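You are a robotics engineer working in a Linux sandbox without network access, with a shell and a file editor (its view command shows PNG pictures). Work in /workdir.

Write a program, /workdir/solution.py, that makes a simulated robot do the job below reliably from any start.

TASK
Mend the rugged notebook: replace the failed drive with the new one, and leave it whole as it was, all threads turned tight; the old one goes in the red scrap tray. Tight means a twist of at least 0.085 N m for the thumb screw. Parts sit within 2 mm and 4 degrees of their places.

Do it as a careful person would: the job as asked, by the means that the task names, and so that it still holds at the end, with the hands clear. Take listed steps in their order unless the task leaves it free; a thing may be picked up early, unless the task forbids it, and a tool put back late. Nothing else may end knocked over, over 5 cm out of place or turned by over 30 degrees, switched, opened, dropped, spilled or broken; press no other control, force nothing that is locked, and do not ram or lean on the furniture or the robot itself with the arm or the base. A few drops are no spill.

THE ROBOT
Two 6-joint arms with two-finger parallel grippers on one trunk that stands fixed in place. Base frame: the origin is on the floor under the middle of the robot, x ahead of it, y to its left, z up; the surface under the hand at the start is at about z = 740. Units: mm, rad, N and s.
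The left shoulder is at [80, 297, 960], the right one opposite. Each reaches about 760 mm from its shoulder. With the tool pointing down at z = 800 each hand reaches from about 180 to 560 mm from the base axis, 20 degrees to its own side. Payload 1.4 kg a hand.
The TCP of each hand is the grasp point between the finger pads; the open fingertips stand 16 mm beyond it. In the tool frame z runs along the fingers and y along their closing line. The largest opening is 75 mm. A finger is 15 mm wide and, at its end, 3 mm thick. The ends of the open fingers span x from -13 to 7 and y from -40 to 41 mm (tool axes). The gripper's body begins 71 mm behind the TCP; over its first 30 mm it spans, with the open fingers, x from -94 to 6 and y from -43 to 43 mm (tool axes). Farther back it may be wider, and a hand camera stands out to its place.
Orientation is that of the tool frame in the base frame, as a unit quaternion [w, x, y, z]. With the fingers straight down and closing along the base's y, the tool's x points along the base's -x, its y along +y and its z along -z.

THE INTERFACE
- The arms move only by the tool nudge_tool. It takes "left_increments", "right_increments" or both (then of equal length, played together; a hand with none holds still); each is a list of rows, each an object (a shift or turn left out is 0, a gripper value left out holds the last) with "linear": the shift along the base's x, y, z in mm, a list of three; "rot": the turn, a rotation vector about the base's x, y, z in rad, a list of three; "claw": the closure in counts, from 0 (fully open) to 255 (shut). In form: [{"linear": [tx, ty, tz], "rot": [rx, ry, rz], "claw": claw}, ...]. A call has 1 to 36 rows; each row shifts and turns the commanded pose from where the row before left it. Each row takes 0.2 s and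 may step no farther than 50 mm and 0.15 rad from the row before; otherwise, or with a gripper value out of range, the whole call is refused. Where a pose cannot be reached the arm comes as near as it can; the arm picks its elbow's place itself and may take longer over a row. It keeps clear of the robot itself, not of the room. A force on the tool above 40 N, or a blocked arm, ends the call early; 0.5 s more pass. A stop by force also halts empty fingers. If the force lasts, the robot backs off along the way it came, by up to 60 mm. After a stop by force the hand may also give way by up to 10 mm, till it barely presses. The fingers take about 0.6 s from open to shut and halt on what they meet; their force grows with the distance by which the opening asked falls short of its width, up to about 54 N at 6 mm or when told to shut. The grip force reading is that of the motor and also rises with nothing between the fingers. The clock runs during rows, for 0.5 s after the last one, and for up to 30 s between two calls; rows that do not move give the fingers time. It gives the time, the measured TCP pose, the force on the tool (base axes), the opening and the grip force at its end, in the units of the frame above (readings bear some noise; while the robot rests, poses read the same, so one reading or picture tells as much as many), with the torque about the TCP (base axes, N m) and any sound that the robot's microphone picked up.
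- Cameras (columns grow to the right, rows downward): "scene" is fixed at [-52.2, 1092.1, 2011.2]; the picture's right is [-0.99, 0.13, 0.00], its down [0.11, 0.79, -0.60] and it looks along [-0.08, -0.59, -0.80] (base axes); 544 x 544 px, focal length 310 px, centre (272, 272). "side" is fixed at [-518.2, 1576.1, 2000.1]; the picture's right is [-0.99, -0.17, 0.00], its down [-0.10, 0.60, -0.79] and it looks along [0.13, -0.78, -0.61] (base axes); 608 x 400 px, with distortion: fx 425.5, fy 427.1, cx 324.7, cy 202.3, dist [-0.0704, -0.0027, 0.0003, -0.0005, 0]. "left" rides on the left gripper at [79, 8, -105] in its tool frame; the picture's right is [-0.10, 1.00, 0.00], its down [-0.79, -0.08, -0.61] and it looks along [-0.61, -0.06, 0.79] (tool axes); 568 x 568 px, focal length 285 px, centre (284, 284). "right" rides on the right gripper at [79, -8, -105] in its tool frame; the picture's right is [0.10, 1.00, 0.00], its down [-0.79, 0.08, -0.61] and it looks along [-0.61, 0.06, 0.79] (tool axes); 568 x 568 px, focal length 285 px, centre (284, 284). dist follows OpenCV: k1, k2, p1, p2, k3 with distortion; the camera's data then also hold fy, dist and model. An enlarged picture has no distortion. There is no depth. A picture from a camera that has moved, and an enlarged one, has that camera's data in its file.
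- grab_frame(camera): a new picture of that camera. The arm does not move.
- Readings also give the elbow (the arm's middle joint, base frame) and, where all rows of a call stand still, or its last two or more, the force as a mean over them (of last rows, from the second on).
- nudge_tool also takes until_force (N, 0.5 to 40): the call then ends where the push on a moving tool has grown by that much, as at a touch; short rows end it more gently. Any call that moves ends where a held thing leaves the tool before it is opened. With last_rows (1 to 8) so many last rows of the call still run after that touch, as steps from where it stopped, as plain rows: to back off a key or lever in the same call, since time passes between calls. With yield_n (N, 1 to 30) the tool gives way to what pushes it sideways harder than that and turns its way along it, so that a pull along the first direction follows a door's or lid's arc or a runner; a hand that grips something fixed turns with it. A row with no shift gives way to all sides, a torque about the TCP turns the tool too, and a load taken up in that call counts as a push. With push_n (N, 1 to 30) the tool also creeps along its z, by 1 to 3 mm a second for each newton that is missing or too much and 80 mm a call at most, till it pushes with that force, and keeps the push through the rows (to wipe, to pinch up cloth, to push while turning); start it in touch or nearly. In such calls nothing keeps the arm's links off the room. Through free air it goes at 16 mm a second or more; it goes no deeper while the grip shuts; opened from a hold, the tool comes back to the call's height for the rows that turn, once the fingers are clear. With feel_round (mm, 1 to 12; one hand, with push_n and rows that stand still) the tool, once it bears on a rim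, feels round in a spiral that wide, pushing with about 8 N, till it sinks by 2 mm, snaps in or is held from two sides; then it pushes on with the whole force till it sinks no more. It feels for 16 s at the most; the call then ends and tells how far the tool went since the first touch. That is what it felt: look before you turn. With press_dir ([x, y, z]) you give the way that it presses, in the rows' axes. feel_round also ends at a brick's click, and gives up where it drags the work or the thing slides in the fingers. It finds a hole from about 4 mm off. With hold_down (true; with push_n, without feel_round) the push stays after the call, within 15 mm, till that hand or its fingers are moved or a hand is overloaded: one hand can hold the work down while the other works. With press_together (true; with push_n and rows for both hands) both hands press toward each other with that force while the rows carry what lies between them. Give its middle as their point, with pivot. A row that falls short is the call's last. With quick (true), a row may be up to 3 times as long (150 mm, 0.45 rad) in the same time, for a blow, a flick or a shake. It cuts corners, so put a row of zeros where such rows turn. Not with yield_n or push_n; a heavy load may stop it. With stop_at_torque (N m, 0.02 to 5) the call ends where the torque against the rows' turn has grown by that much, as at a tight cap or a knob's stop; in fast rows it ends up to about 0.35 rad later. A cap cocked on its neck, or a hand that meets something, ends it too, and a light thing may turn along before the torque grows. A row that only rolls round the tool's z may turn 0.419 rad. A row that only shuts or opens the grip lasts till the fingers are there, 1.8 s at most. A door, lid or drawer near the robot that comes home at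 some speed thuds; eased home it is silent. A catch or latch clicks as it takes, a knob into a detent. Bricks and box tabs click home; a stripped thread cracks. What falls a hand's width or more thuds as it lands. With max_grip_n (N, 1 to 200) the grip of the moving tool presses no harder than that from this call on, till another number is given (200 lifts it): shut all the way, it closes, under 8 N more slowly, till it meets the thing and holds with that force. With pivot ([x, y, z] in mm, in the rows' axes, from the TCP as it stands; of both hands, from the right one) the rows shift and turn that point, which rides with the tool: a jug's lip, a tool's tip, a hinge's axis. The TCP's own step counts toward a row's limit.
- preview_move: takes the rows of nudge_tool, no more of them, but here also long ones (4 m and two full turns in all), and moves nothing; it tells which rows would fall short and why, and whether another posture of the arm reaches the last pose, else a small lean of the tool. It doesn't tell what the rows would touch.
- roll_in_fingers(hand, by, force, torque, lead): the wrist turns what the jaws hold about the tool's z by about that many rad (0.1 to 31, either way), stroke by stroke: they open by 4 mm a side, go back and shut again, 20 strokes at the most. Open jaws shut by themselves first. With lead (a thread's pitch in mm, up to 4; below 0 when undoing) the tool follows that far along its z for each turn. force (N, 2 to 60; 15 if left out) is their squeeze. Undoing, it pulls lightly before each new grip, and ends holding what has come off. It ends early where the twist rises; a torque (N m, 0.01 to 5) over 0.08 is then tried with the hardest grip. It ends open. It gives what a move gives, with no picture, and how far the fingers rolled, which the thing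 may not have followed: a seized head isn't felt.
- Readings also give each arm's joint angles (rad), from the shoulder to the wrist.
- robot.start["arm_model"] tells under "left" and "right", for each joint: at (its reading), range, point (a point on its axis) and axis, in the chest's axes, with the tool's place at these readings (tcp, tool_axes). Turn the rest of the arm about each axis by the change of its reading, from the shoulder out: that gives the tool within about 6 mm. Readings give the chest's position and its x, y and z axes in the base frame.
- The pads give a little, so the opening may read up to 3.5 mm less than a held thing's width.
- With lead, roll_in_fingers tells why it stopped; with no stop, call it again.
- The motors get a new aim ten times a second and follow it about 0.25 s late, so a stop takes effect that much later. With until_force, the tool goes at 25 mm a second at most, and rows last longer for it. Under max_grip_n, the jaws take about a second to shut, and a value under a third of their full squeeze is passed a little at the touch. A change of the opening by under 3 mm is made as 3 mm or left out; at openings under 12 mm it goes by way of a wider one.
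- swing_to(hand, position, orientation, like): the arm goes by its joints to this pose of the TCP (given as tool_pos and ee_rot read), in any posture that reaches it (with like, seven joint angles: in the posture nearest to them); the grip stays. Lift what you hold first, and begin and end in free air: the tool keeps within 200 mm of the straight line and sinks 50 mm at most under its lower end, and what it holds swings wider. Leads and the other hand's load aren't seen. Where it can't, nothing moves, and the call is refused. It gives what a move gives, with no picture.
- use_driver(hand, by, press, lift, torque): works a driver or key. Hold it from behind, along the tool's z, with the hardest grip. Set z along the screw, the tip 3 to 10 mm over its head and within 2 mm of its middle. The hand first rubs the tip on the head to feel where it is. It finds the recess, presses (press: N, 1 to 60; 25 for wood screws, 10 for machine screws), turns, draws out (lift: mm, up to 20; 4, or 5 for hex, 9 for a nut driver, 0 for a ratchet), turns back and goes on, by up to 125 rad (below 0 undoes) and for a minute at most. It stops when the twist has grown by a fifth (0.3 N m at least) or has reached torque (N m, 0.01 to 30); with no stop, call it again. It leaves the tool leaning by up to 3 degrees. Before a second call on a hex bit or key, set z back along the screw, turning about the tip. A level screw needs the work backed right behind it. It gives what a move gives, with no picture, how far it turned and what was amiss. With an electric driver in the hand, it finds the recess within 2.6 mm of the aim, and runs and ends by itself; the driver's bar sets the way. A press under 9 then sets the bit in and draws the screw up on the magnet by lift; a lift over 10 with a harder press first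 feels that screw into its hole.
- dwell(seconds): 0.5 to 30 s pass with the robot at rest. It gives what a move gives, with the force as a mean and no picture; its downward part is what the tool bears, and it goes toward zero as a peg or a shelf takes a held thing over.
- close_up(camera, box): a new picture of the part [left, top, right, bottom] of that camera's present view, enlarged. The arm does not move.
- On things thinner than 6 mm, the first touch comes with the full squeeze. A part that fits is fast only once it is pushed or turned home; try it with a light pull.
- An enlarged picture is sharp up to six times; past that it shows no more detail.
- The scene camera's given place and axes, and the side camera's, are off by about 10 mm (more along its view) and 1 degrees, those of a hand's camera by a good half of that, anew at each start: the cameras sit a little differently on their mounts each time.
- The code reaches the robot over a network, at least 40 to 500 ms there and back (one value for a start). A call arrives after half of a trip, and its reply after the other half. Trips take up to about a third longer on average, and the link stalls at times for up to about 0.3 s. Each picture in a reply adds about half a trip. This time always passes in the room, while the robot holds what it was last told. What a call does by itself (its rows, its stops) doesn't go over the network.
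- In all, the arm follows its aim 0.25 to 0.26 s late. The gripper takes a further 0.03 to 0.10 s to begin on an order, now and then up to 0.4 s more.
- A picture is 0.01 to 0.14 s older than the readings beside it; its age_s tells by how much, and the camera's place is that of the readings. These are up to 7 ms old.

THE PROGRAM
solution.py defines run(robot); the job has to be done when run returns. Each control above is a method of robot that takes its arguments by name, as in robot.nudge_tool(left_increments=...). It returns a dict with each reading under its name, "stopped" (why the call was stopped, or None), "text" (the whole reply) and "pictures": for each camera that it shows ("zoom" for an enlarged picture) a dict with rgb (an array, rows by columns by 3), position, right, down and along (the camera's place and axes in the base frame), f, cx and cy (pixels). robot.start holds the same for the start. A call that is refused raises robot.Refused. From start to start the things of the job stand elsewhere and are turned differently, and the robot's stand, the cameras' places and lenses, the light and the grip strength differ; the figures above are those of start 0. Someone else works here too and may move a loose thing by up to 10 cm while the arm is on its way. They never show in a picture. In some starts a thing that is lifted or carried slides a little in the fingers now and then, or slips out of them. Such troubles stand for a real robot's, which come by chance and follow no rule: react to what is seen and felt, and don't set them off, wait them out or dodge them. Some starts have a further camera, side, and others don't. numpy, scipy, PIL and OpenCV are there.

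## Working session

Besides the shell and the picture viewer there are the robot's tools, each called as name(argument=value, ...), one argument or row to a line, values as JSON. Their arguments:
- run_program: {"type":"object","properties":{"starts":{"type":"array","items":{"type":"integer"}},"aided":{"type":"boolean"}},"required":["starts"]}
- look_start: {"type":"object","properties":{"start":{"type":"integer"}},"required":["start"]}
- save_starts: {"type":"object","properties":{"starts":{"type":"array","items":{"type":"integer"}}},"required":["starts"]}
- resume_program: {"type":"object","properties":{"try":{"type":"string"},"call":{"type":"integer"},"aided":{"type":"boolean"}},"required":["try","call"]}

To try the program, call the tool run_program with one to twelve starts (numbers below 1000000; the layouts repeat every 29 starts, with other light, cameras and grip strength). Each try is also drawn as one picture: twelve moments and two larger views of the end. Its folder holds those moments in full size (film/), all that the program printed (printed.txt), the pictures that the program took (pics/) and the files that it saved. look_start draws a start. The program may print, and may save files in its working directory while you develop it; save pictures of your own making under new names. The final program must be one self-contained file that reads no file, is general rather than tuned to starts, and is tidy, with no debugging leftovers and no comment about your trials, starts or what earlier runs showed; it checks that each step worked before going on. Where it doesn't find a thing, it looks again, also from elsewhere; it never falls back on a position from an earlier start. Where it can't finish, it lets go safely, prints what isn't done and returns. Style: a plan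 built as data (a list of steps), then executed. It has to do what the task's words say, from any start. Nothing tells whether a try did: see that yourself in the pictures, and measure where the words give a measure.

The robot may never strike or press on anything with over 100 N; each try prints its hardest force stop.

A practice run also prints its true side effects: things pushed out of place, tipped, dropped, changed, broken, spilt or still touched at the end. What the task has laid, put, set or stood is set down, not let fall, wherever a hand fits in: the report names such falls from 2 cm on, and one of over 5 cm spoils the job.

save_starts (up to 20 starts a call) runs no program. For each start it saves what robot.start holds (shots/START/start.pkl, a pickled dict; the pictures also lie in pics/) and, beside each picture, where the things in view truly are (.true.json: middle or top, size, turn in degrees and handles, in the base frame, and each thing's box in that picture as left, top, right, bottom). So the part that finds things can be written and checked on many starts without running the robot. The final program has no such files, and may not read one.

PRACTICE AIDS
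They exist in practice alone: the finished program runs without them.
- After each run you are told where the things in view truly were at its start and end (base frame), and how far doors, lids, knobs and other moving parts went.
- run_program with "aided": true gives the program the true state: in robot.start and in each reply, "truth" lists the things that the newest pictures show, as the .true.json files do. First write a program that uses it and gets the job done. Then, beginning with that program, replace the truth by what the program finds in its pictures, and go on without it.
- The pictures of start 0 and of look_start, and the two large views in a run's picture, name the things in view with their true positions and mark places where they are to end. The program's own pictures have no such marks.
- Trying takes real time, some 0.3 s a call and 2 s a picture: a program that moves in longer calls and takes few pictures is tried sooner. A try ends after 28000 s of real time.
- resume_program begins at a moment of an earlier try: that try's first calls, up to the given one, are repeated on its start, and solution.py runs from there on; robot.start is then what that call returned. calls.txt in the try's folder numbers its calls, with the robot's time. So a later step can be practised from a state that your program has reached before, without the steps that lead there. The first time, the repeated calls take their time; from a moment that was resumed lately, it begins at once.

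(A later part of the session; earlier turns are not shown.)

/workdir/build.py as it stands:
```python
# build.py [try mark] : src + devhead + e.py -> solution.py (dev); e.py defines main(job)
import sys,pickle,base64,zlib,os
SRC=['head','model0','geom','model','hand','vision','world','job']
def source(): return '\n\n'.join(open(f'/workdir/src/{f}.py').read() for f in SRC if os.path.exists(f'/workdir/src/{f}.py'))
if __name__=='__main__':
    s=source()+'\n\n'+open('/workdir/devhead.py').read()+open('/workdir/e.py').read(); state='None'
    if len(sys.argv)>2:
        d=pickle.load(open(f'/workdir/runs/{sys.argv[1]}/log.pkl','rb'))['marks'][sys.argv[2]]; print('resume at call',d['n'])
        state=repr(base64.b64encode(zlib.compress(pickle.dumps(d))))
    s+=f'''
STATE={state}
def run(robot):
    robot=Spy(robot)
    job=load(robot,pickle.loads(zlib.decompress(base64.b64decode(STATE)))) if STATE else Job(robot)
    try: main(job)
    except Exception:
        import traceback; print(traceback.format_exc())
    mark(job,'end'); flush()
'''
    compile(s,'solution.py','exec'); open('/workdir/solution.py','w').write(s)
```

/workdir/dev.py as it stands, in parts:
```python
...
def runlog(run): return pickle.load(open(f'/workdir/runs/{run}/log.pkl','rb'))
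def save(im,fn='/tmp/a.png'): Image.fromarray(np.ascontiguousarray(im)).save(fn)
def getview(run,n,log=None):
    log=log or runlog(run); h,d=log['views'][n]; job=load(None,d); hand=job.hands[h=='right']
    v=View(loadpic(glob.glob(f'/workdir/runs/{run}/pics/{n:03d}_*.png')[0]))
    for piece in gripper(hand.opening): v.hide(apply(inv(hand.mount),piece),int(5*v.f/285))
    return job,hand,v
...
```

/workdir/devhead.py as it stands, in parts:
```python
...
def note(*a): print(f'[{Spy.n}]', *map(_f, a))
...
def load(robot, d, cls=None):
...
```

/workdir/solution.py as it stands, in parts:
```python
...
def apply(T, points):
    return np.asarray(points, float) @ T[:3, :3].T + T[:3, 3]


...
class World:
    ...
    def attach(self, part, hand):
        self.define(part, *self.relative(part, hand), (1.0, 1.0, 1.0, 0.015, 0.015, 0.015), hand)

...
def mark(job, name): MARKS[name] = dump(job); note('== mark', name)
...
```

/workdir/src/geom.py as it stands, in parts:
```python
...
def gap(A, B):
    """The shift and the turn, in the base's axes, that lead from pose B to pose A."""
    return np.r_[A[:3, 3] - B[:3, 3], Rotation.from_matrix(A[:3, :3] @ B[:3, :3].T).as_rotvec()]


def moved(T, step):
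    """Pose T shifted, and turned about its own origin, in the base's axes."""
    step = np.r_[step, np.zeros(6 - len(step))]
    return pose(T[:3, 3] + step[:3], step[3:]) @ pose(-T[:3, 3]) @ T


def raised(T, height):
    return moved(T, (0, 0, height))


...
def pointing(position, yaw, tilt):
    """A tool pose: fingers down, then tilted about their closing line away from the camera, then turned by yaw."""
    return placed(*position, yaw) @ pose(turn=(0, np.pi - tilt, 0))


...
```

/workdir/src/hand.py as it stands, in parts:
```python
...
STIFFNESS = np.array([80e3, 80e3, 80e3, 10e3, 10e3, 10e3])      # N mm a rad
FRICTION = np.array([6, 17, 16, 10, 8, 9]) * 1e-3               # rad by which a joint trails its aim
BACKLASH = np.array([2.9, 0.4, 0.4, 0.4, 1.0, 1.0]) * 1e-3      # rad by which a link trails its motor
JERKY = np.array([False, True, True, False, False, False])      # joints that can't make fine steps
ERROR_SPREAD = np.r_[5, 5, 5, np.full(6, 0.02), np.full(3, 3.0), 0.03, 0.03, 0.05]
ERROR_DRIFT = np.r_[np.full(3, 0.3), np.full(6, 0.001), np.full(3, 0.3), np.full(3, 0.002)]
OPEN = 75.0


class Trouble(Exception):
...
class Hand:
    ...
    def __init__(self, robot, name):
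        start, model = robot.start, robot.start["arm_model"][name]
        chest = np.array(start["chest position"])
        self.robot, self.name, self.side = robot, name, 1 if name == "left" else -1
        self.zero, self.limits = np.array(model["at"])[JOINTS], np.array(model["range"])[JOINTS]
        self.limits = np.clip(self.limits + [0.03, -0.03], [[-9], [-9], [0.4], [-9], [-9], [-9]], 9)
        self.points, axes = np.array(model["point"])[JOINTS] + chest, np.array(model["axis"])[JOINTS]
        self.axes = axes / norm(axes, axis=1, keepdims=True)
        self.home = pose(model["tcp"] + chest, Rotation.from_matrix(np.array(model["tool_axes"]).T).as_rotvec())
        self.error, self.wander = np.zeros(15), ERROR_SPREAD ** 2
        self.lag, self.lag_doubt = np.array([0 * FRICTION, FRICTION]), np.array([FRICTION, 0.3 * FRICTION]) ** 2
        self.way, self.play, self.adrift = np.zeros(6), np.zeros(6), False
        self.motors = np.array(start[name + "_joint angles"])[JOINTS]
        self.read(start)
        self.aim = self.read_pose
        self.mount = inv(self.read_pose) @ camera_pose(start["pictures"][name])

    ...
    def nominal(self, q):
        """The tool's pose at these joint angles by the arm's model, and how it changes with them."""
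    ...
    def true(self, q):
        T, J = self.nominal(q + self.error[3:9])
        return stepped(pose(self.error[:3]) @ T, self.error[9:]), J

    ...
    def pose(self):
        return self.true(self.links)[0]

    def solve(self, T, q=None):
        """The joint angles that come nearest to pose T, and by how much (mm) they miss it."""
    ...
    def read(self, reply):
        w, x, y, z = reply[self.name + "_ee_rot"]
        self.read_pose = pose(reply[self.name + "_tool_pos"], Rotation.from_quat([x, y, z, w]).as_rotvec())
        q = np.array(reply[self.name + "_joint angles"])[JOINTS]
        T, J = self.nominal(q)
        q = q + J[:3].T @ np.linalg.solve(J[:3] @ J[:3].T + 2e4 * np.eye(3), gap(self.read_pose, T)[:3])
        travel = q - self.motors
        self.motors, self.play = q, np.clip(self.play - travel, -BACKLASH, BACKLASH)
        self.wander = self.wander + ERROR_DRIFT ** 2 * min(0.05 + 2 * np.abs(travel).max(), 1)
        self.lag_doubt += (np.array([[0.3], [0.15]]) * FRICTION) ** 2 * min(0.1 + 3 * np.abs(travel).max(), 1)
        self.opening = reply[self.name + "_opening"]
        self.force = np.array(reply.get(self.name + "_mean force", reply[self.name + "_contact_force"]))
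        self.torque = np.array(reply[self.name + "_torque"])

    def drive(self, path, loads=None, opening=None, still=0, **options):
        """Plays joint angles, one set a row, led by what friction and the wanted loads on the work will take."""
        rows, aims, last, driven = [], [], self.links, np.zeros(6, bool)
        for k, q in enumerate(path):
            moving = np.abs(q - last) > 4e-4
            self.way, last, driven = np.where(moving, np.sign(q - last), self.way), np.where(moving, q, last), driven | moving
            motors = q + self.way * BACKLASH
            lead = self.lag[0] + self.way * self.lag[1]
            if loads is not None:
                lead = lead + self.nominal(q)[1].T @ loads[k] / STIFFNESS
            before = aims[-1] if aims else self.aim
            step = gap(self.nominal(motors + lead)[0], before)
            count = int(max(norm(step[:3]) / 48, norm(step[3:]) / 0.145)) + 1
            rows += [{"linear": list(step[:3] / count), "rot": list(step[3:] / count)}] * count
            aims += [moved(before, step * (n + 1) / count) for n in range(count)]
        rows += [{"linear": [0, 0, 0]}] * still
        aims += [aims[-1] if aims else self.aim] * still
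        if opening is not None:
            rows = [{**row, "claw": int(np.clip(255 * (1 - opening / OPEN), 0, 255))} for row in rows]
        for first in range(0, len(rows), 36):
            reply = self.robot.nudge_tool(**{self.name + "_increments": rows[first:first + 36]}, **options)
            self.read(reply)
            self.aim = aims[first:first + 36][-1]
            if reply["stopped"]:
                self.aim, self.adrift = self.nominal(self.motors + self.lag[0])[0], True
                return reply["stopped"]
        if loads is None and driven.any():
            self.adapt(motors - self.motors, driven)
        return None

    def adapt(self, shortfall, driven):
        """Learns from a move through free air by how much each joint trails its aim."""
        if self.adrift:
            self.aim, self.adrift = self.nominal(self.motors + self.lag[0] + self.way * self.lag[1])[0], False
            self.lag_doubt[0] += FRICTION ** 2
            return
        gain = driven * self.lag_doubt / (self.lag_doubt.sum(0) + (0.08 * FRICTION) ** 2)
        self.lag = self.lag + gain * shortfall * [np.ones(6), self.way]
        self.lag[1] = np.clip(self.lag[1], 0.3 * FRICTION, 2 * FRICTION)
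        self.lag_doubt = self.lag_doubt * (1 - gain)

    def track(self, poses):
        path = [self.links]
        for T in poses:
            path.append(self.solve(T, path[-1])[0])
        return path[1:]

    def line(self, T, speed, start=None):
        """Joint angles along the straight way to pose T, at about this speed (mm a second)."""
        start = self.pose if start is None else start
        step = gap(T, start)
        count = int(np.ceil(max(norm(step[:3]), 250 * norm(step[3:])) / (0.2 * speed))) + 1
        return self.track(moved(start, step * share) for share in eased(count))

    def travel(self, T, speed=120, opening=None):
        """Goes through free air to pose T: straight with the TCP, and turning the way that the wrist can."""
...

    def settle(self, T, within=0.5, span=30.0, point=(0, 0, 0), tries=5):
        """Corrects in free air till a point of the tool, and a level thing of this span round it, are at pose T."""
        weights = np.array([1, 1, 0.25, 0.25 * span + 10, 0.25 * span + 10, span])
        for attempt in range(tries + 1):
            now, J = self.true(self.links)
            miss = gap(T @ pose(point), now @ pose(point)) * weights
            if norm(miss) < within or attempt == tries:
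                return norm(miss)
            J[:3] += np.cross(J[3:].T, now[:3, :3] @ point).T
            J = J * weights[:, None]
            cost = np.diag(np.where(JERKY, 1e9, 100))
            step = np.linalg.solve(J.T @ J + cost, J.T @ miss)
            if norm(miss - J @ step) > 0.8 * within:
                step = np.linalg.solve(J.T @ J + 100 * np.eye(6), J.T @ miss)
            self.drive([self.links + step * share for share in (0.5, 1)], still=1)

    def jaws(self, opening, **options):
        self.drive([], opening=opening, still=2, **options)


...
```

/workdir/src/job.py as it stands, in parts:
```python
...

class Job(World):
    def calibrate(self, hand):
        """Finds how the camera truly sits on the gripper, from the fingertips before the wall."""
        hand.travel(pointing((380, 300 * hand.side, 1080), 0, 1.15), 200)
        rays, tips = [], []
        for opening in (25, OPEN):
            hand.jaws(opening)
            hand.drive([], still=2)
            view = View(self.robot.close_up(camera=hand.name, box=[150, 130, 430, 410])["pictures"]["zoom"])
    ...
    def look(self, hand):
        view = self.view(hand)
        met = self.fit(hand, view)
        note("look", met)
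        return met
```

View /tmp/a.png

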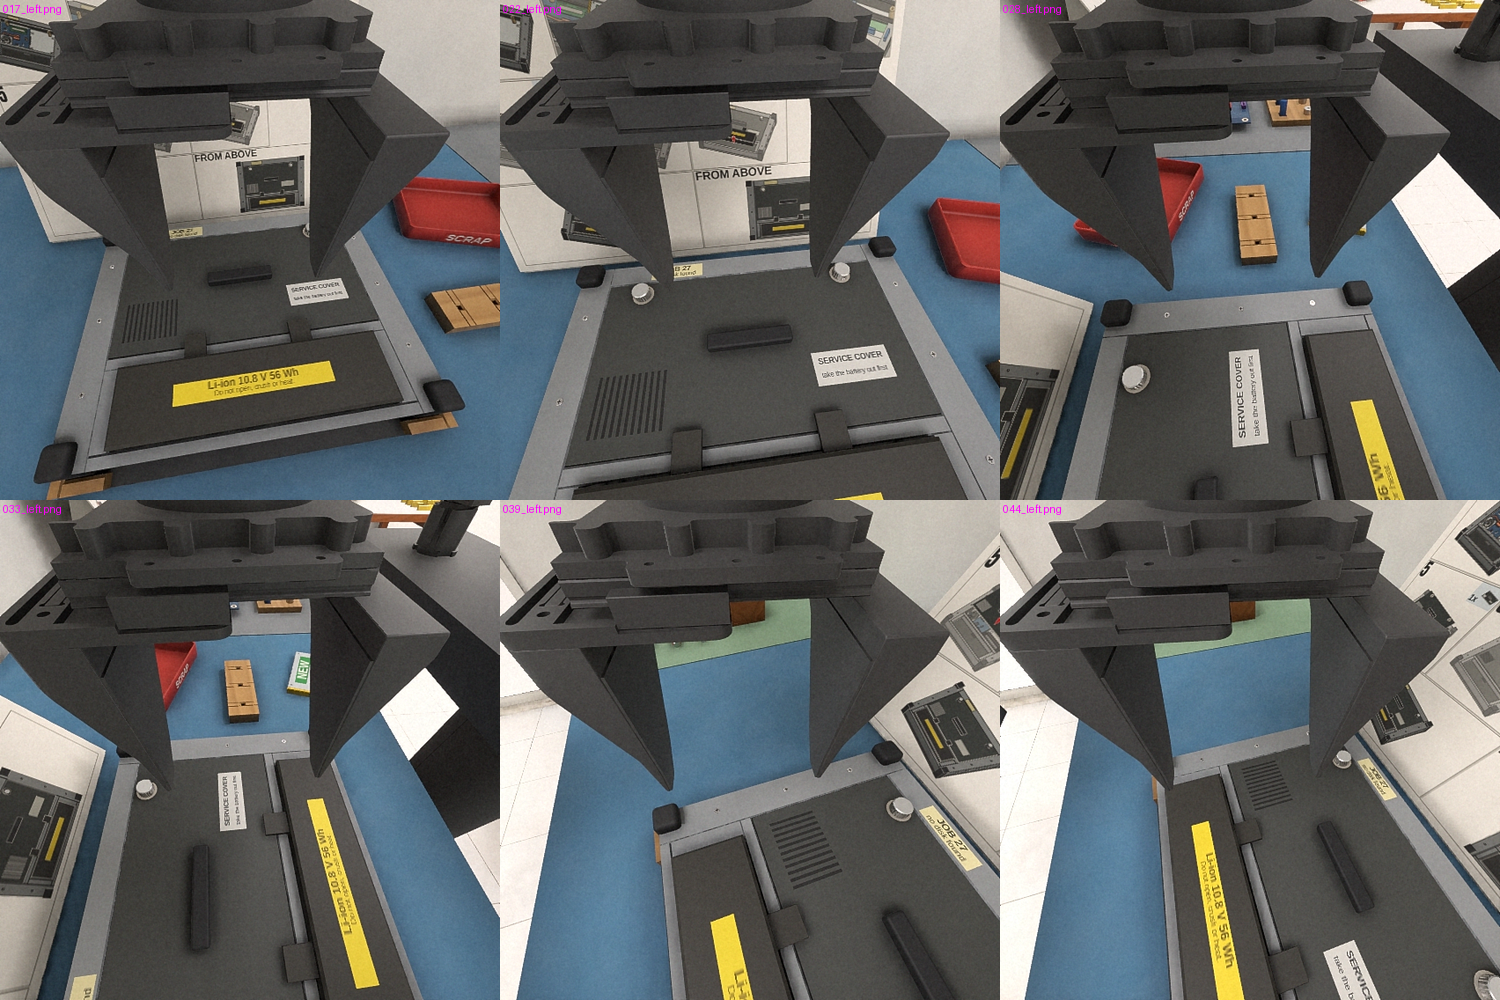

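```bash
cd /workdir && ls runs/010_start1/pics | grep png | tr '\n' ' '; sed -n 1,20p runs/010_start1/calls.txt | tr '\n' ';'; cat > e.py <<'E'
def main(job):
    L,R=job.hands; P=job.parts
    rng=np.random.default_rng(0); np.set_printoptions(precision=1)
    for k in range(9):
        T=P['notebook'].at@pointing(np.array([-30,0,100])+rng.normal(size=3)*[20,30,4],-1.57+rng.normal()*.2,.3)
        L.travel(T); q=L.solve(T,L.links)[0]; D=q-L.solve(raised(T,[8,12,8][k%3]),q)[0]; D=D+np.array([.010,0,0,0,.012,.015]); 
        if abs(D[2])<.012: D[2]=.012*np.sign(D[2])
        if abs(D[3])<.012: D[3]=.012*np.sign(D[3])
        n=[3,3,6][k%3]; note('D',D*1e3,n)
        for i in range(3):
            L.lag_doubt[0]+=(FRICTION*.5)**2
            L.drive([q-D*.6,q-D,q-D]+[q-D*(1-(j+1)/n) for j in range(n)],still=2)
            note('  dq',(q-L.links)*1e3,gap(T,L.pose)*[1,1,1,57,57,57])
        q0=L.links; L.drive([],still=8); note('  creep',(L.links-q0)*1e3)
    note(L.lag*1000)
E
python3 build.py 010_start1 seen
```

```text
000_left.png 000_right.png 000_scene.png 000_side.png 006_zoom.png 009_zoom.png 012_left.png 015_left.png 018_left.png 022_left.png 033_left.png 056_left.png 077_left.png 096_left.png 1 2.6 s nudge_tool;2 6.0 s nudge_tool;3 7.4 s nudge_tool;4 8.4 s nudge_tool;5 8.5 s close_up;6 10.0 s nudge_tool;7 11.0 s nudge_tool;8 11.1 s close_up;9 14.6 s nudge_tool;10 14.7 s grab_frame;11 17.6 s nudge_tool;12 17.7 s grab_frame;13 23.0 s nudge_tool;14 23.1 s grab_frame;15 31.2 s nudge_tool;16 32.0 s nudge_tool;17 32.1 s grab_frame;18 40.4 s nudge_tool;19 45.8 s nudge_tool;20 47.0 s nudge_tool;resume at call 17
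```

resume_program(
  try="010_start1",
  call=17,
)

```text
start 1: the program ran to its end; ended at 140 s after 45 calls; force stops 0; side effects: none; picture: runs/011_start1/film.png
truly, at the start (base frame, mm): service cover middle [461.0, 165.0, 789.0], turned -90.0 degrees; drive middle [290.0, -130.0, 750.0], turned -110.0 degrees; clip-in battery middle [373.0, 165.0, 782.0], turned -90.0 degrees; thumb screw middle [511.0, 253.0, 786.0], turned -90.0 degrees; thumb screw middle [511.0, 77.0, 786.0], turned -90.0 degrees; red scrap tray top [548.0, -148.0, 744.0], turned -107.0 degrees; rugged notebook middle [435.0, 165.0, 771.0], turned -90.0 degrees; screw block middle [410.0, -100.0, 748.0], turned -90.0 degrees; steel thumb nut middle [281.0, -365.0, 757.0], turned 90.0 degrees; cooler clip middle [329.0, -365.0, 762.0], turned -90.0 degrees; red scrap tray middle [548.0, -148.0, 752.0], turned -107.0 degrees; notebook leaflet middle [678.0, 206.0, 873.0], turned -90.0 degrees; cooler clip middle [329.0, -410.0, 762.0], turned -90.0 degrees
truly, at the end (base frame, mm): service cover middle [461.0, 165.0, 789.0], turned -90.0 degrees; drive middle [290.0, -130.0, 750.0], turned -110.0 degrees; clip-in battery middle [373.0, 165.0, 782.0], turned -90.0 degrees; thumb screw middle [511.0, 77.0, 786.0], turned -90.0 degrees; red scrap tray top [548.0, -148.0, 744.0], turned -107.0 degrees; rugged notebook middle [435.0, 165.0, 771.0], turned -90.0 degrees; steel thumb nut middle [281.0, -365.0, 757.0], turned 90.0 degrees; cooler clip middle [329.0, -365.0, 762.0], turned -90.0 degrees; steel thumb nut middle [281.0, -411.0, 757.0], turned 90.0 degrees; notebook leaflet middle [678.0, 206.0, 873.0], turned -90.0 degrees; cooler clip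 middle [329.0, -410.0, 762.0], turned -90.0 degrees; steel thumb nut middle [281.0, -457.0, 757.0], turned 90.0 degrees; parts block middle [305.0, -435.0, 746.0], turned -90.0 degrees; screw block middle [410.0, -100.0, 748.0], turned -90.0 degrees; beeper middle [329.0, -455.0, 754.0], turned -90.0 degrees; steel thumb nut middle [281.0, -503.0, 757.0], turned 90.0 degrees
.3 -44.8  12.   15. ] 3
[24]   dq [-1.8 -5.   1.1 -3.9 -4.4 -5.3] [ 1.3 -0.4  1.5 -0.4 -0.4 -0.2]
[25]   dq [-1.8  0.2 -3.3  4.7 -0.7 -3.2] [ 0.3  0.5  0.7  0.   0.  -0.1]
[26]   dq [-1.8  0.9  0.3 -1.3  2.5  1.9] [ 0.4  0.9 -0.3  0.1 -0.   0.2]
[27]   creep [0. 0. 0. 0. 0. 0.]
[28] D [ 10.   13.8  15.  -28.8  12.   15. ] 6
[29]   dq [-2.2 -1.3 -7.5  7.3 -2.9  0.3] [ 1.1 -0.2  2.1 -0.2  0.   0.1]
[30]   dq [-2.2 -2.2 -3.6 -1.5 -1.7  0.3] [ 2.  -0.4  1.7 -0.3 -0.3  0.1]
[31]   dq [-5.2  3.3  0.9  0.7 -6.1 -6.6] [-0.1  1.2 -1.4 -0.2  0.3 -0.1]
[32]   creep [0. 0. 0. 0. 0. 0.]
[33] D [ 10.   15.8  15.1 -30.9  12.   15. ] 3
[34]   dq [-3.2 -3.8 -4.1  0.8  2.2 -3.8] [ 2.4  0.5  2.1 -0.1 -0.5 -0. ]
[35]   dq [-3.2 -7.1  4.   2.1  2.2  5.2] [-0.7  1.8  1.3  0.1 -0.   0.5]
[36]   dq [-3.2 -2.4  4.  -6.6 -1.3  1.2] [ 0.7  0.6 -0.1 -0.2 -0.2  0.2]
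[37]   creep [0. 0. 0. 0. 0. 0.]
[38] D [ 10.   20.7  23.6 -44.3  12.   15. ] 3
[39]   dq [-2.4 -3.1 -8.  -0.7 -0.7  3.6] [ 3.4 -0.7  3.  -0.3 -0.6  0.3]
[40]   dq [-2.4  5.2  2.6 -4.9 -2.3 -1.3] [-0.1  0.6 -2.3 -0.1  0.2  0. ]
[41]   dq [-2.4  3.5 -5.   1.5  0.3 -0.2] [ 1.3  0.4  0.   0.  -0.   0.1]
[42]   creep [0. 0. 0. 0. 0. 0.]
[43] D [ 10.   14.4  15.1 -29.5  12.   15. ] 6
[44]   dq [-1.4 -2.5  1.9  0.6  0.9 -5.6] [-0.1  0.8  0.4  0.1 -0.1 -0.2]
[45]   dq [-0.8  1.5 -1.9  0.2  1.3  4.3] [ 0.4  0.4 -0.1  0.1  0.   0.3]
[46]   dq [-1.4 -1.6 -1.9  0.8  1.   1.4] [ 0.8  0.4  1.   0.  -0.1  0.2]
[47]   creep [0. 0. 0. 0. 0. 0.]
[48] D [ 10.   12.7  15.1 -27.7  12.   15. ] 3
[49]   dq [-1.9 -5.4 -1.   1.9 -5.8 -7.5] [ 0.8 -0.5  2.2 -0.4 -0.3 -0.3]
[50]   dq [-1.9 -6.2  4.5  1.6 -2.9  4.5] [-1.2  0.6  1.2 -0.1  0.1  0.3]
[51]   dq [ -1.9  -2.    5.8 -10.4   3.1   1.5] [ 1.1  1.  -0.6  0.1 -0.4  0.2]
[52]   creep [ 0. -0. -0.  0.  0.  0.]
[53] D [ 10.   21.2  22.7 -43.9  12.   15. ] 3
[54]   dq [-1.9 -2.4 -3.1  0.7 -0.3 -1. ] [ 1.5  0.1  1.5 -0.1 -0.3  0. ]
[55]   dq [-1.9 -2.5 -0.5  3.7 -0.3 -3.1] [-0.   0.7  0.9 -0.  -0.  -0.1]
[56]   dq [-1.9 -0.2  8.6 -9.5 -4.1 -3.1] [-0.6  0.2 -1.8 -0.2 -0.  -0.1]
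[57]   creep [0. 0. 0. 0. 0. 0.]
[58] D [ 10.   13.8  15.5 -29.3  12.   15. ] 6
[59]   dq [-1.4 -5.3  2.7 -5.   2.2  0.7] [ 1.1  0.5  1.2 -0.  -0.4  0.1]
[60]   dq [-0.2  3.  -5.   3.9  2.3  7.5] [0.3 0.3 0.1 0.1 0.2 0.4]
[61]   dq [-0.3 -0.2 -5.6  4.3 -3.3 -6.5] [ 1.1 -0.7  1.4 -0.2 -0.1 -0.4]
[62]   creep [0. 0. 0. 0. 0. 0.]
[62] [[  6.7   2.3 -11.6   2.8   0.5   4.9]
 [  6.9   9.3  13.    8.4   6.6  10.7]]
[62] == mark end
```

```bash
cd /workdir && cat > e.py <<'E'
def raw(L,qs,still=2):
    rows=[]
    for q in qs:
        T=L.nominal(q)[0]; s=gap(T,L.aim); L.aim=T; rows.append({'linear':list(s[:3]),'rot':list(s[3:])})
    L.read(L.robot.nudge_tool(left_increments=rows+[{'linear':[0,0,0]}]*still))
def main(job):
    L,R=job.hands; P=job.parts
    rng=np.random.default_rng(0); np.set_printoptions(precision=1)
    T=P['notebook'].at@pointing(np.array([0,0,110]),-1.57,.3)
    L.travel(T); q=L.motors.copy(); out=[]
    sg=np.array([1,1,1,-1,1,1])
    for A,n in ((.03,1),(.045,1),(.03,2),(.045,3)):
        for i in range(7):
            c=q+rng.normal(size=6)*.004*(i>2); D=sg*(A+np.array([0,.01,.01,.015,0,0]))
            raw(L,[c-D*.5,c-D,c-D,c-D]+[c-D*(1-(j+1)/n) for j in range(n)],3)
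            note(A,n,(c-L.motors)*1e3*sg)
E
python3 build.py 010_start1 seen
```

```text
resume at call 17
```

resume_program(
  try="010_start1",
  call=17,
)

```text
start 1: the program ran to its end; ended at 106 s after 29 calls; force stops 0; side effects: none; picture: runs/012_start1/film.png
truly, at the start (base frame, mm): service cover middle [461.0, 165.0, 789.0], turned -90.0 degrees; drive middle [290.0, -130.0, 750.0], turned -110.0 degrees; clip-in battery middle [373.0, 165.0, 782.0], turned -90.0 degrees; thumb screw middle [511.0, 253.0, 786.0], turned -90.0 degrees; thumb screw middle [511.0, 77.0, 786.0], turned -90.0 degrees; red scrap tray top [548.0, -148.0, 744.0], turned -107.0 degrees; rugged notebook middle [435.0, 165.0, 771.0], turned -90.0 degrees; screw block middle [410.0, -100.0, 748.0], turned -90.0 degrees; steel thumb nut middle [281.0, -365.0, 757.0], turned 90.0 degrees; cooler clip middle [329.0, -365.0, 762.0], turned -90.0 degrees; red scrap tray middle [548.0, -148.0, 752.0], turned -107.0 degrees; notebook leaflet middle [678.0, 206.0, 873.0], turned -90.0 degrees; cooler clip middle [329.0, -410.0, 762.0], turned -90.0 degrees
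truly, at the end (base frame, mm): service cover middle [461.0, 165.0, 789.0], turned -90.0 degrees; drive middle [290.0, -130.0, 750.0], turned -110.0 degrees; clip-in battery middle [373.0, 165.0, 782.0], turned -90.0 degrees; thumb screw middle [511.0, 77.0, 786.0], turned -90.0 degrees; red scrap tray top [548.0, -148.0, 744.0], turned -107.0 degrees; rugged notebook middle [435.0, 165.0, 771.0], turned -90.0 degrees; notebook leaflet middle [678.0, 206.0, 873.0], turned -90.0 degrees; steel thumb nut middle [281.0, -365.0, 757.0], turned 90.0 degrees; cooler clip middle [329.0, -365.0, 762.0], turned -90.0 degrees; steel thumb nut middle [281.0, -411.0, 757.0], turned 90.0 degrees; cooler clip middle [329.0, -410.0, 762.0], turned -90.0 degrees; steel thumb nut middle [281.0, -457.0, 757.0], turned 90.0 degrees; screw block middle [410.0, -100.0, 748.0], turned -90.0 degrees; parts block middle [305.0, -435.0, 746.0], turned -90.0 degrees; beeper middle [329.0, -455.0, 754.0], turned -90.0 degrees; steel thumb nut middle [281.0, -503.0, 757.0], turned 90.0 degrees
[19] 0.03 1 [ 8.5 16.7 10.7 15.6  0.2  9.9]
[20] 0.03 1 [12.6 21.7  7.1 10.3  4.6  9.9]
[21] 0.03 1 [ 5.9 18.4 -1.1  4.2  4.5  6.8]
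[22] 0.03 1 [ 4.8 15.   7.7  5.1  3.7  4.3]
[23] 0.03 1 [ 5.4 14.7 11.   8.8  2.3  5.8]
[24] 0.03 1 [ 4.8  8.3 25.1 15.2  6.9  8.4]
[25] 0.03 1 [ 7.6 10.5  6.7  7.4  4.3  8. ]
[26] 0.04 1 [ 7.  12.2 24.  19.5  2.   8.9]
[27] 0.04 1 [ 7.1 20.3 12.9 17.6  6.9  9.9]
[28] 0.04 1 [ 8.6 21.1  0.3  4.8  4.2 10. ]
[29] 0.04 1 [ 7.8 22.6 -4.2  3.6  5.9 12.8]
[30] 0.04 1 [ 3.5 17.8 -4.6 -7.4  5.   7.7]
[31] 0.04 1 [ 6.9 10.   6.7 -3.5  4.8  6.7]
[32] 0.04 1 [14.  16.2 -3.1 -6.1  7.6 18.6]
[33] 0.03 2 [10.1 16.2  3.   2.   4.4  8.8]
[34] 0.03 2 [ 6.4 13.2  7.3  7.9  4.2 12. ]
[35] 0.03 2 [ 8.3 11.  13.5  8.5  2.3 13.9]
[36] 0.03 2 [ 8.8 15.5  3.4  1.1  4.8 12.4]
[37] 0.03 2 [11.5 15.9  1.   1.4  3.9 14.7]
[38] 0.03 2 [ 7.2 12.7  9.3 10.3  4.  13.6]
[39] 0.03 2 [12.9 14.   5.1  5.7  6.  15.9]
[40] 0.04 3 [12.8 16.8 -0.   5.5  9.5 13.9]
[41] 0.04 3 [ 6.3 12.9  6.6  8.3  2.3  6.9]
[42] 0.04 3 [ 9.7 20.2 -8.7 -6.2  6.6 14. ]
[43] 0.04 3 [ 2.3 12.5  3.9  0.8  3.2  4.2]
[44] 0.04 3 [0.2 9.6 8.5 7.2 2.2 4. ]
[45] 0.04 3 [ 9.6 17.9 -1.1  4.1 11.3 14.7]
[46] 0.04 3 [ 4.5 12.8  1.9  3.4  2.5 11. ]
[46] == mark end
```

```bash
cd /workdir && cat > an.py <<'E'
exec(open("dev.py").read())
L=runlog('012_start1'); job=load(None,runlog('010_start1')['marks']['seen']); h=job.hands[0]; aim=h.aim; h.error[:]=0; q0=h.motors
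np.set_printoptions(precision=1)
for n,k,kw,r in L['log']:
    for row in kw['left_increments']: aim=moved(aim,np.r_[row['linear'],row.get('rot',[0,0,0])])
    h.read(r); c=h.solve(aim,h.motors)[0]; d=(c-h.motors)*1e3
    print(n,r['time_s'],gap(aim,h.read_pose)*[1,1,1,1e3,1e3,1e3],d,'pitch',round(d[1:4].sum(),1),r['left_joint angles'],r['left_mean force'])
print(r['text'])
E
python3 an.py
```

```text
18 40.2 [  0.8  -0.8   3.8 -14.  -14.6  -3.9] [ -3.2 -16.6  11.1 -10.7 -10.4  -7.2] pitch -16.2 [0.332, 0.531, 0.0, 1.66, 0.833, 1.278, -1.213] [1.08, -1.02, -0.68]
19 42.4 [-3.  -2.8 -8.9  5.  15.5  1.4] [  8.5  16.7  10.7 -15.6   0.2   9.9] pitch 11.8 [0.323, 0.515, 0.0, 1.649, 0.848, 1.278, -1.223] [1.55, 0.65, 1.45]
20 44.6 [ -3.9  -3.4 -10.    9.2  19.3  -2.1] [ 12.6  21.7   7.1 -10.3   4.6   9.9] pitch 18.5 [0.318, 0.51, 0.0, 1.653, 0.843, 1.274, -1.223] [1.11, 0.46, 1.64]
21 46.8 [-1.3 -1.4 -6.8  9.4 14.4  3. ] [ 5.9 18.4 -1.1 -4.2  4.5  6.8] pitch 13.1 [0.325, 0.513, 0.0, 1.66, 0.836, 1.274, -1.22] [0.87, 0.57, 1.21]
22 49.0 [-3.4 -0.3 -7.6  8.3 16.6 -0.7] [ 4.8 15.   7.7 -5.1  3.7  4.3] pitch 17.6 [0.328, 0.52, 0.0, 1.651, 0.843, 1.272, -1.216] [0.23, 0.89, 1.99]
23 51.2 [-3.8 -0.7 -8.4  7.  16.7  1.7] [ 5.4 14.7 11.  -8.8  2.3  5.8] pitch 16.9 [0.33, 0.517, 0.0, 1.646, 0.838, 1.274, -1.218] [1.02, 0.36, 1.57]
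24 53.5 [-5.9  1.  -9.4 10.1 17.3  3.9] [  4.8   8.3  25.1 -15.2   6.9   8.4] pitch 18.2 [0.323, 0.522, 0.0, 1.634, 0.85, 1.272, -1.22] [-0.03, 0.95, 1.79]
25 55.7 [-2.6 -1.7 -5.6  7.3 10.1  0.4] [ 7.6 10.5  6.7 -7.4  4.3  8. ] pitch 9.8 [0.321, 0.52, 0.0, 1.656, 0.846, 1.269, -1.215] [1.81, 0.28, 0.78]
26 57.9 [ -5.5  -1.  -10.4   7.8  18.3   1. ] [  7.   12.2  24.  -19.5   2.    8.9] pitch 16.7 [0.325, 0.518, 0.0, 1.635, 0.852, 1.276, -1.222] [0.58, 0.51, 1.75]
27 60.1 [ -3.   -1.  -10.8  10.5  16.    4.2] [  7.1  20.3  12.9 -17.6   6.9   9.9] pitch 15.6 [0.325, 0.51, 0.0, 1.646, 0.85, 1.271, -1.223] [0.23, 0.85, 1.32]
28 62.3 [-2.5 -2.3 -8.1  7.8 18.3  1. ] [ 8.6 21.1  0.3 -4.8  4.2 10. ] pitch 16.5 [0.323, 0.51, 0.0, 1.66, 0.838, 1.274, -1.223] [0.51, 0.87, 1.59]
29 64.5 [-1.3 -1.9 -7.5  9.1 18.3  4.7] [ 7.8 22.6 -4.2 -3.6  5.9 12.8] pitch 14.7 [0.321, 0.503, 0.0, 1.67, 0.834, 1.274, -1.227] [0.8, 0.46, 1.6]
30 66.7 [-2.6  0.3 -5.9 12.  20.7  4. ] [ 3.5 17.8 -4.6  7.4  5.   7.7] pitch 20.6 [0.333, 0.518, 0.0, 1.667, 0.817, 1.274, -1.218] [0.37, 0.1, 1.82]
31 68.9 [-4.9 -0.5 -5.6 10.9 20.2  1.6] [ 6.9 10.   6.7  3.5  4.8  6.7] pitch 20.1 [0.328, 0.518, 0.0, 1.66, 0.824, 1.271, -1.216] [0.58, 0.39, 1.58]
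32 71.1 [-4.4 -3.4 -5.6 14.3 21.7  3.9] [14.  16.2 -3.1  6.1  7.6 18.6] pitch 19.3 [0.318, 0.522, 0.0, 1.663, 0.824, 1.269, -1.236] [0.58, 0.45, 1.63]
33 73.5 [-3.6 -2.5 -7.  10.6 17.9 -1.8] [10.1 16.2  3.  -2.   4.4  8.8] pitch 17.2 [0.321, 0.515, 0.0, 1.656, 0.834, 1.274, -1.222] [0.33, 0.68, 1.63]
34 76.0 [-3.  -1.2 -6.8  9.2 14.6  4.4] [ 6.4 13.2  7.3 -7.9  4.2 12. ] pitch 12.6 [0.325, 0.518, 0.0, 1.653, 0.841, 1.274, -1.225] [-0.32, 1.01, 1.42]
35 78.4 [-5.  -1.7 -7.5  8.  19.   5.1] [ 8.3 11.  13.5 -8.5  2.3 13.9] pitch 16.0 [0.323, 0.52, 0.0, 1.646, 0.841, 1.276, -1.227] [0.38, 0.37, 1.41]
36 80.8 [-3.9 -1.7 -6.9  8.9 20.3  4.1] [ 8.8 15.5  3.4 -1.1  4.8 12.4] pitch 17.8 [0.321, 0.511, 0.0, 1.66, 0.829, 1.271, -1.223] [0.46, 0.31, 1.49]
37 83.2 [-3.6 -3.3 -6.4 10.3 17.3  3.7] [11.5 15.9  1.  -1.4  3.9 14.7] pitch 15.6 [0.311, 0.517, 0.0, 1.656, 0.834, 1.274, -1.227] [0.13, 0.54, 1.48]
38 85.6 [-3.2 -1.4 -7.   8.3 14.3  5.9] [  7.2  12.7   9.3 -10.3   4.   13.6] pitch 11.7 [0.326, 0.515, 0.0, 1.656, 0.846, 1.278, -1.222] [0.59, 0.32, 1.71]
39 88.0 [-3.9 -3.3 -6.6  9.4 16.9  3.2] [12.9 14.   5.1 -5.7  6.  15.9] pitch 13.3 [0.321, 0.52, 0.0, 1.655, 0.833, 1.272, -1.232] [0.5, 0.64, 1.59]
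40 90.6 [-2.2 -3.2 -6.5 10.6 12.7  1.9] [12.8 16.8 -0.  -5.5  9.5 13.9] pitch 11.3 [0.318, 0.515, 0.0, 1.66, 0.838, 1.269, -1.227] [0.17, 0.47, 1.16]
41 93.2 [-2.5 -1.6 -6.5  6.6 11.1  0.6] [ 6.3 12.9  6.6 -8.3  2.3  6.9] pitch 11.2 [0.325, 0.518, 0.0, 1.653, 0.841, 1.276, -1.22] [0.67, 0.08, 1.12]
42 95.8 [-2.3 -2.4 -5.7 12.1 20.4  4.9] [ 9.7 20.2 -8.7  6.2  6.6 14. ] pitch 17.7 [0.321, 0.511, 0.0, 1.669, 0.827, 1.272, -1.227] [0.48, 0.31, 1.6]
43 98.4 [-2.6  0.4 -5.8  7.1 14.6  3. ] [ 2.3 12.5  3.9 -0.8  3.2  4.2] pitch 15.6 [0.33, 0.517, 0.0, 1.648, 0.833, 1.272, -1.213] [0.19, 0.69, 1.33]
44 101.0 [-2.1  1.  -5.8  7.5 11.6  5.1] [ 0.2  9.6  8.5 -7.2  2.2  4. ] pitch 10.9 [0.33, 0.522, 0.0, 1.648, 0.838, 1.276, -1.223] [0.0, 0.47, 1.55]
45 103.6 [-1.8 -1.7 -6.7 13.6 13.1  6. ] [ 9.6 17.9 -1.1 -4.1 11.3 14.7] pitch 12.8 [0.323, 0.513, 0.0, 1.656, 0.827, 1.269, -1.229] [0.12, 0.89, 1.35]
46 106.2 [-2.1 -1.  -5.4  6.  13.7  7.4] [ 4.5 12.8  1.9 -3.4  2.5 11. ] pitch 11.4 [0.325, 0.517, 0.0, 1.665, 0.836, 1.276, -1.23] [0.62, 0.65, 1.22]
time_s: 106.2
left_tool_pos: [437.6, 164.0, 852.9]
left_ee_rot: [0.119, 0.699, 0.697, -0.105]
left_contact_force: [1.0, 0.7, 0.7]
left_mean force: [0.62, 0.65, 1.22]
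left_torque: [-0.03, 0.04, -0.05]
left_opening: 75.0
left_grasp_force: 0.0
left_joint angles: [0.325, 0.517, 0.0, 1.665, 0.836, 1.276, -1.23]
left_elbow: [203.0, 252.0, 1189.8]
right_tool_pos: [250.7, -301.7, 998.5]
right_ee_rot: [0.004, 0.002, 1.0, 0.002]
right_contact_force: [1.5, 0.0, 0.6]
right_mean force: [1.83, 0.66, 1.12]
right_torque: [-0.03, 0.04, -0.05]
right_opening: 75.0
right_grasp_force: 0.0
right_joint angles: [-0.01, -0.147, 0.0, 1.887, 1.395, 1.567, -0.009]
right_elbow: [41.0, -300.0, 1221.0]
left joints allow a turn about the tool's z of: [0.698, -3.491]
chest position: [0.1, -0.1, 959.9]
chest axes: [[1.0, 0.0, 0.0], [0.0, 1.0, 0.0], [0.0, 0.0, 1.0]]
```

```bash
cd /workdir && cat > e.py <<'E'
def raw(L,qs,still=2,**kw):
    rows=[]
    for q in qs:
        T=L.nominal(q)[0]; s=gap(T,L.aim); L.aim=T; rows.append({'linear':list(s[:3]),'rot':list(s[3:])})
    L.read(L.robot.nudge_tool(left_increments=rows+[{'linear':[0,0,0]}]*still,**kw))
def main(job):
    L,R=job.hands; P=job.parts
    rng=np.random.default_rng(0); np.set_printoptions(precision=1)
    T=P['notebook'].at@pointing(np.array([-30,0,190]),-1.57,.3)
    L.travel(T); q=L.motors.copy(); out=[]
    sg=np.array([1,1,-1,-1,1,1.]); 
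    for name,step,n,kw in (('a1x.003',.003,1,{}),('b1x.015',.015,1,{}),('c8x.015',.015,8,{}),('d until',.015,4,dict(until_force=30)),('e yield',.015,4,dict(yield_n=30)),('f quick',.015,2,dict(quick=True)),('g pivot',.015,2,dict(stop_at_torque=4))):
        c=q.copy(); raw(L,[(c+L.motors)/2]); raw(L,[c-sg*.03,c-sg*.05,c-sg*.03,c]); E=[]
        for i in range(12):
            raw(L,[c+sg*step*(j+1)/n for j in range(n)],1,**kw); c=c+sg*step
            E.append(gap(L.aim,L.read_pose)*[1,1,1,1e3,1e3,1e3])
        E=np.array(E); note(name,'x',E[:,0],'y',E[:,1],'z',E[:,2],'sd',np.diff(E,axis=0).std(0)/1.41)
        raw(L,[c+(q-c)*k/6 for k in range(1,7)])
E
python3 build.py 010_start1 seen
```

```text
resume at call 17
```

resume_program(
  try="010_start1",
  call=17,
)

```text
start 1: the program ran to its end; ended at 198 s after 106 calls; force stops 0; side effects: none; picture: runs/013_start1/film.png
truly, at the start (base frame, mm): service cover middle [461.0, 165.0, 789.0], turned -90.0 degrees; drive middle [290.0, -130.0, 750.0], turned -110.0 degrees; clip-in battery middle [373.0, 165.0, 782.0], turned -90.0 degrees; thumb screw middle [511.0, 253.0, 786.0], turned -90.0 degrees; thumb screw middle [511.0, 77.0, 786.0], turned -90.0 degrees; red scrap tray top [548.0, -148.0, 744.0], turned -107.0 degrees; rugged notebook middle [435.0, 165.0, 771.0], turned -90.0 degrees; screw block middle [410.0, -100.0, 748.0], turned -90.0 degrees; steel thumb nut middle [281.0, -365.0, 757.0], turned 90.0 degrees; cooler clip middle [329.0, -365.0, 762.0], turned -90.0 degrees; red scrap tray middle [548.0, -148.0, 752.0], turned -107.0 degrees; notebook leaflet middle [678.0, 206.0, 873.0], turned -90.0 degrees; cooler clip middle [329.0, -410.0, 762.0], turned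 -90.0 degrees
truly, at the end (base frame, mm): service cover middle [461.0, 165.0, 789.0], turned -90.0 degrees; drive middle [290.0, -130.0, 750.0], turned -110.0 degrees; clip-in battery middle [373.0, 165.0, 782.0], turned -90.0 degrees; thumb screw middle [511.0, 77.0, 786.0], turned -90.0 degrees; red scrap tray top [548.0, -148.0, 744.0], turned -107.0 degrees; rugged notebook middle [435.0, 165.0, 771.0], turned -90.0 degrees; steel thumb nut middle [281.0, -365.0, 757.0], turned 90.0 degrees; cooler clip middle [329.0, -365.0, 762.0], turned -90.0 degrees; steel thumb nut middle [281.0, -411.0, 757.0], turned 90.0 degrees; cooler clip middle [329.0, -410.0, 762.0], turned -90.0 degrees; notebook leaflet middle [678.0, 206.0, 873.0], turned -90.0 degrees; steel thumb nut middle [281.0, -457.0, 757.0], turned 90.0 degrees; parts block middle [305.0, -435.0, 746.0], turned -90.0 degrees; beeper middle [329.0, -455.0, 754.0], turned -90.0 degrees; steel thumb nut middle [281.0, -503.0, 757.0], turned 90.0 degrees; screw block middle [410.0, -100.0, 748.0], turned -90.0 degrees
[32] a1x.003 x [4.1 2.9 0.9 1.6 1.7 2.8 2.5 1.1 1.8 3.6 2.9 3.8] y [-2.4 -1.8 -1.9 -1.6 -1.8 -1.4 -1.9 -1.7 -2.6 -2.2 -1.8 -2.7] z [-0.1 -0.  -0.3 -0.8 -1.2 -1.3 -1.4 -1.5 -1.6 -0.1 -0.8 -0.7] sd [0.8 0.4 0.4 2.  3.8 2.1]
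[47] b1x.015 x [ 3.4  2.7  2.7  1.5 -1.   0.4  2.3  1.5  2.9  2.5  2.9  2.9] y [-3.  -3.3 -4.2 -4.6 -3.4 -3.1 -5.2 -4.9 -4.  -4.2 -3.2 -4.4] z [-0.2 -0.2 -0.2 -1.2 -2.6 -2.5 -1.4 -2.5 -1.7 -1.6 -0.8 -1.5] sd [0.9 0.7 0.6 2.1 2.7 1.3]
[62] c8x.015 x [2.3 2.8 4.1 3.6 3.6 1.4 3.2 3.1 3.6 2.5 1.2 2.6] y [-3.  -3.4 -3.4 -2.8 -3.5 -3.3 -3.6 -4.1 -2.9 -3.5 -3.2 -3.8] z [-1.2 -0.2  0.2  0.7 -0.4 -1.2 -1.4 -2.7 -2.3 -2.1 -3.9 -1.9] sd [0.8 0.4 0.7 2.6 1.8 1.2]
[77] d until x [2.9 3.1 3.1 2.7 3.4 2.5 0.7 1.3 1.3 2.  2.2 1.3] y [-3.3 -2.7 -2.7 -2.  -2.5 -3.3 -2.3 -1.8 -3.1 -3.  -3.8 -3.4] z [-2.6 -3.7 -2.8 -3.2 -3.6 -3.  -3.4 -2.8 -3.1 -2.5 -3.2 -2.6] sd [0.5 0.5 0.4 1.7 3.  2.4]
[92] e yield x [ 1.2  2.   2.   1.9 -0.7  1.8  1.5  0.2  1.2  1.4 -0.1 -0.1] y [-1.4 -1.4 -1.4 -1.6 -0.5 -2.6 -2.1 -1.5 -1.6 -2.6 -1.7 -2.4] z [-3.2 -2.7 -2.3 -2.2 -3.4 -2.8 -2.6 -4.  -3.5 -2.7 -3.9 -3.6] sd [0.9 0.6 0.5 2.2 4.2 2.9]
[107] f quick x [ 0.4 -0.4 -0.4  0.6 -0.7  0.8 -2.3  1.5 -1.4  0.4 -1.6 -0.7] y [-2.4 -2.9 -1.4 -2.6 -1.3 -0.9  0.3 -2.  -0.2 -2.4 -1.1 -1.7] z [-2.2 -2.3 -1.5 -2.4 -2.6 -1.8 -2.3 -2.5 -3.  -1.3 -1.5 -2.1] sd [1.4 1.  0.5 2.  5.3 1.8]
[122] g pivot x [ 2.8  2.3  1.6  1.1 -0.2  1.8  2.7  1.   1.2  1.1  1.7  1.6] y [-1.8 -1.4 -1.6 -1.1 -1.5 -1.8 -1.5 -1.2 -2.5 -2.8 -2.9 -2.6] z [-2.5 -1.3 -1.9 -1.6 -3.1 -2.6 -2.3 -2.5 -2.9 -2.1 -2.9 -2.4] sd [0.7 0.3 0.5 2.8 2.7 1.6]
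[123] == mark end
```

```bash
cd /workdir && python3 - <<'E'
h=open('src/hand.py').read()
h=h.replace('''FRICTION = np.array([6, 17, 16, 10, 8, 9]) * 1e-3               # rad by which a joint trails its aim
''','''FRICTION = np.array([5.5, 13, 11, 7, 5, 7]) * 1e-3              # rad by which a joint trails its aim
TREMOR = np.array([2.5, 3, 5.5, 4.5, 2.5, 3]) * 1e-3            # rad by which it lands elsewhere each time
''')
h=h.replace('''JERKY = np.array([False, True, True, False, False, False])      # joints that can't make fine steps
''','''COARSE = np.array([True, True, True, False, False, False])      # joints that can't make fine steps
''')
a=h.index('    def drive('); b=h.index('    def track(')
h=h[:a]+'''    def drive(self, path, loads=None, opening=None, still=0, **options):
        """Plays joint angles, one set a row, led by what friction and the wanted loads on the work will take."""
        rows, aims, way, last = [], [], np.zeros(6), self.links
        for k, q in enumerate(path):
            moving = np.abs(q - last) > 1e-3
            way, last = np.where(moving, np.sign(q - last), way), np.where(moving, q, last)
            motors = q + np.where(way, way * BACKLASH, -self.play)
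            lead = self.lag[0] + way * self.lag[1]
            if loads is not None:
                lead = lead + self.nominal(q)[1].T @ loads[k] / STIFFNESS
            before = aims[-1] if aims else self.aim
            step = gap(self.nominal(motors + lead)[0], before)
            count = int(max(norm(step[:3]) / 48, norm(step[3:]) / 0.145)) + 1
            rows += [{"linear": list(step[:3] / count), "rot": list(step[3:] / count)}] * count
            aims += [moved(before, step * (n + 1) / count) for n in range(count)]
        rows += [{"linear": [0, 0, 0]}] * still
        aims += [aims[-1] if aims else self.aim] * still
        if opening is not None:
            rows = [{**row, "claw": int(np.clip(255 * (1 - opening / OPEN), 0, 255))} for row in rows]
        for first in range(0, len(rows), 36):
            reply = self.robot.nudge_tool(**{self.name + "_increments": rows[first:first + 36]}, **options)
            self.read(reply)
            self.aim = aims[first:first + 36][-1]
            if reply["stopped"]:
                self.aim, self.adrift = self.nominal(self.motors + self.lag[0])[0], True
                return reply["stopped"]
        if loads is None and way.any():
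            self.adapt(motors - self.motors, way)
        return None

    def adapt(self, shortfall, way):
        """Learns from a move through free air by how much each joint trails its aim."""
        if self.adrift:
            self.aim, self.adrift = self.nominal(self.motors + self.lag[0] + way * self.lag[1])[0], False
            self.lag_doubt[0] += FRICTION ** 2
            return
        gain = np.abs(way) * self.lag_doubt / (self.lag_doubt.sum(0) + TREMOR ** 2)
        self.lag = self.lag + gain * shortfall * [np.ones(6), way]
        self.lag[1] = np.clip(self.lag[1], 0.5 * FRICTION, 2 * FRICTION)
        self.lag_doubt = self.lag_doubt * (1 - gain)

'''+h[b:]
h=h.replace('self.way, self.play, self.adrift = np.zeros(6), np.zeros(6), False','self.play, self.adrift = np.zeros(6), False')
h=h.replace("np.array([[0.3], [0.15]]) * FRICTION) ** 2 * min(0.1 + 3 * np.abs(travel).max(), 1)","np.array([[0.25], [0.12]]) * FRICTION) ** 2 * min(0.1 + 2 * np.abs(travel).max(), 1)")
h=h.replace("+ 2e4 * np.eye(3)","+ 1e4 * np.eye(3)")
a=h.index('    def settle('); b=h.index('    def jaws(')
h=h[:a]+'''    def settle(self, T, within=0.7, span=30.0, point=(0, 0, 0), tries=6):
        """Corrects in free air till a point of the tool, and a level thing of this span round it, are at pose T."""
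        weights = np.array([1, 1, 0.25, 0.15 * span + 10, 0.15 * span + 10, span])
        for attempt in range(tries + 1):
            now, J = self.true(self.links)
            miss = gap(T @ pose(point), now @ pose(point)) * weights
            if norm(miss) < within or attempt == tries:
                return norm(miss)
            J[:3] += np.cross(J[3:].T, now[:3, :3] @ point).T
            J = J * weights[:, None]
            step = np.linalg.solve(J.T @ J + np.diag(np.where(COARSE, 1e9, 400)), J.T @ miss)
            if norm(miss - J @ step) > 0.7 * within:
                step = np.linalg.solve(J.T @ J + 400 * np.eye(6), J.T @ miss)
            self.drive([self.links + step], still=2)

    def press(self, T, force, speed=20, opening=None):
        """Goes straight to pose T, where it is to meet something, and bears down on that with this force."""
        path = self.line(T, speed)
        rows = int(abs(force) / 4) + 1
        loads = [np.zeros(6)] * len(path) + [DOWNWARD * force * (k + 1) / rows for k in range(rows)]
        return self.drive(path + path[-1:] * rows, loads, opening, still=1)

'''+h[b:]
h=h.replace("OPEN = 75.0\n","OPEN = 75.0\nDOWNWARD = np.array([0, 0, -1, 0, 0, 0])\n")
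open('src/hand.py','w').write(h)
j=open('src/job.py').read()
j=j.replace('class Job(World):','''def pinching(spot, yaw, tilt):
    """The tool pose whose fingertips reach down to a spot and close on what stands on it."""
    T = pointing((0, 0, 0), yaw, tilt)
    T[:3, 3] = np.array(spot) - [*apply(T, (-0.5, 0, 13))[:2], apply(T, [(6, 0, 16), (-6, 0, 16)])[:, 2].min()]
    return T


class Job(World):''')
open('src/job.py','w').write(j)
d=open('dev.py').read()
d=d.replace("glob.glob(f'/workdir/runs/{run}/pics/{n:03d}_*.png')[0]","picfile(run,n,log)")
d=d.replace("def getview","""def picfile(run,n,log):
    ns=[l[0] for l in log['log'] if l[1] in('grab_frame','close_up')]
    fs=[f for f in sorted(glob.glob(f'/workdir/runs/{run}/pics/*.png'),key=lambda f:int(os.path.basename(f).split('_')[0])) if not os.path.basename(f).startswith('000')]
    return fs[len(fs)-len(ns)+ns.index(n)]
def getview""")
open('dev.py','w').write(d)
E
cat > e.py <<'E'
DEG=np.array([1,1,1,57.3,57.3,57.3])
def main(job):
    L,R=job.hands; P=job.parts; B=P['battery']
    L.lag[1]=FRICTION
    G=pinching((0,0,19.8),-np.pi/2,.25)
    L.travel(raised(B.at@G,25),opening=64); job.look(L)
    L.drive(L.line(raised(B.at@G,11),40),still=1); note('settle',L.settle(raised(B.at@G,11),1.0,60))
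    L.press(B.at@G,2); note('touch',gap(L.pose,B.at@G)*DEG,L.force); job.look(L); note('touch',gap(L.pose,B.at@G)*DEG,L.force)
    L.jaws(0); note('shut',L.opening,gap(L.pose,B.at@G)*DEG,L.force); job.look(L); note('shut',L.opening,gap(L.pose,B.at@G)*DEG)
    mark(job,'gripped'); job.attach(B,L)
    q=L.links; T=L.pose
    for F in range(3,34,3):
        L.drive([q,q],[DOWNWARD*(1.5-F),-DOWNWARD*F],still=1); note(F,gap(L.pose,T)*DEG,L.force,L.opening)
        if gap(L.pose,T)[2]>12: break
    job.look(L)
E
python3 build.py 010_start1 seen
```

```text
resume at call 17
```

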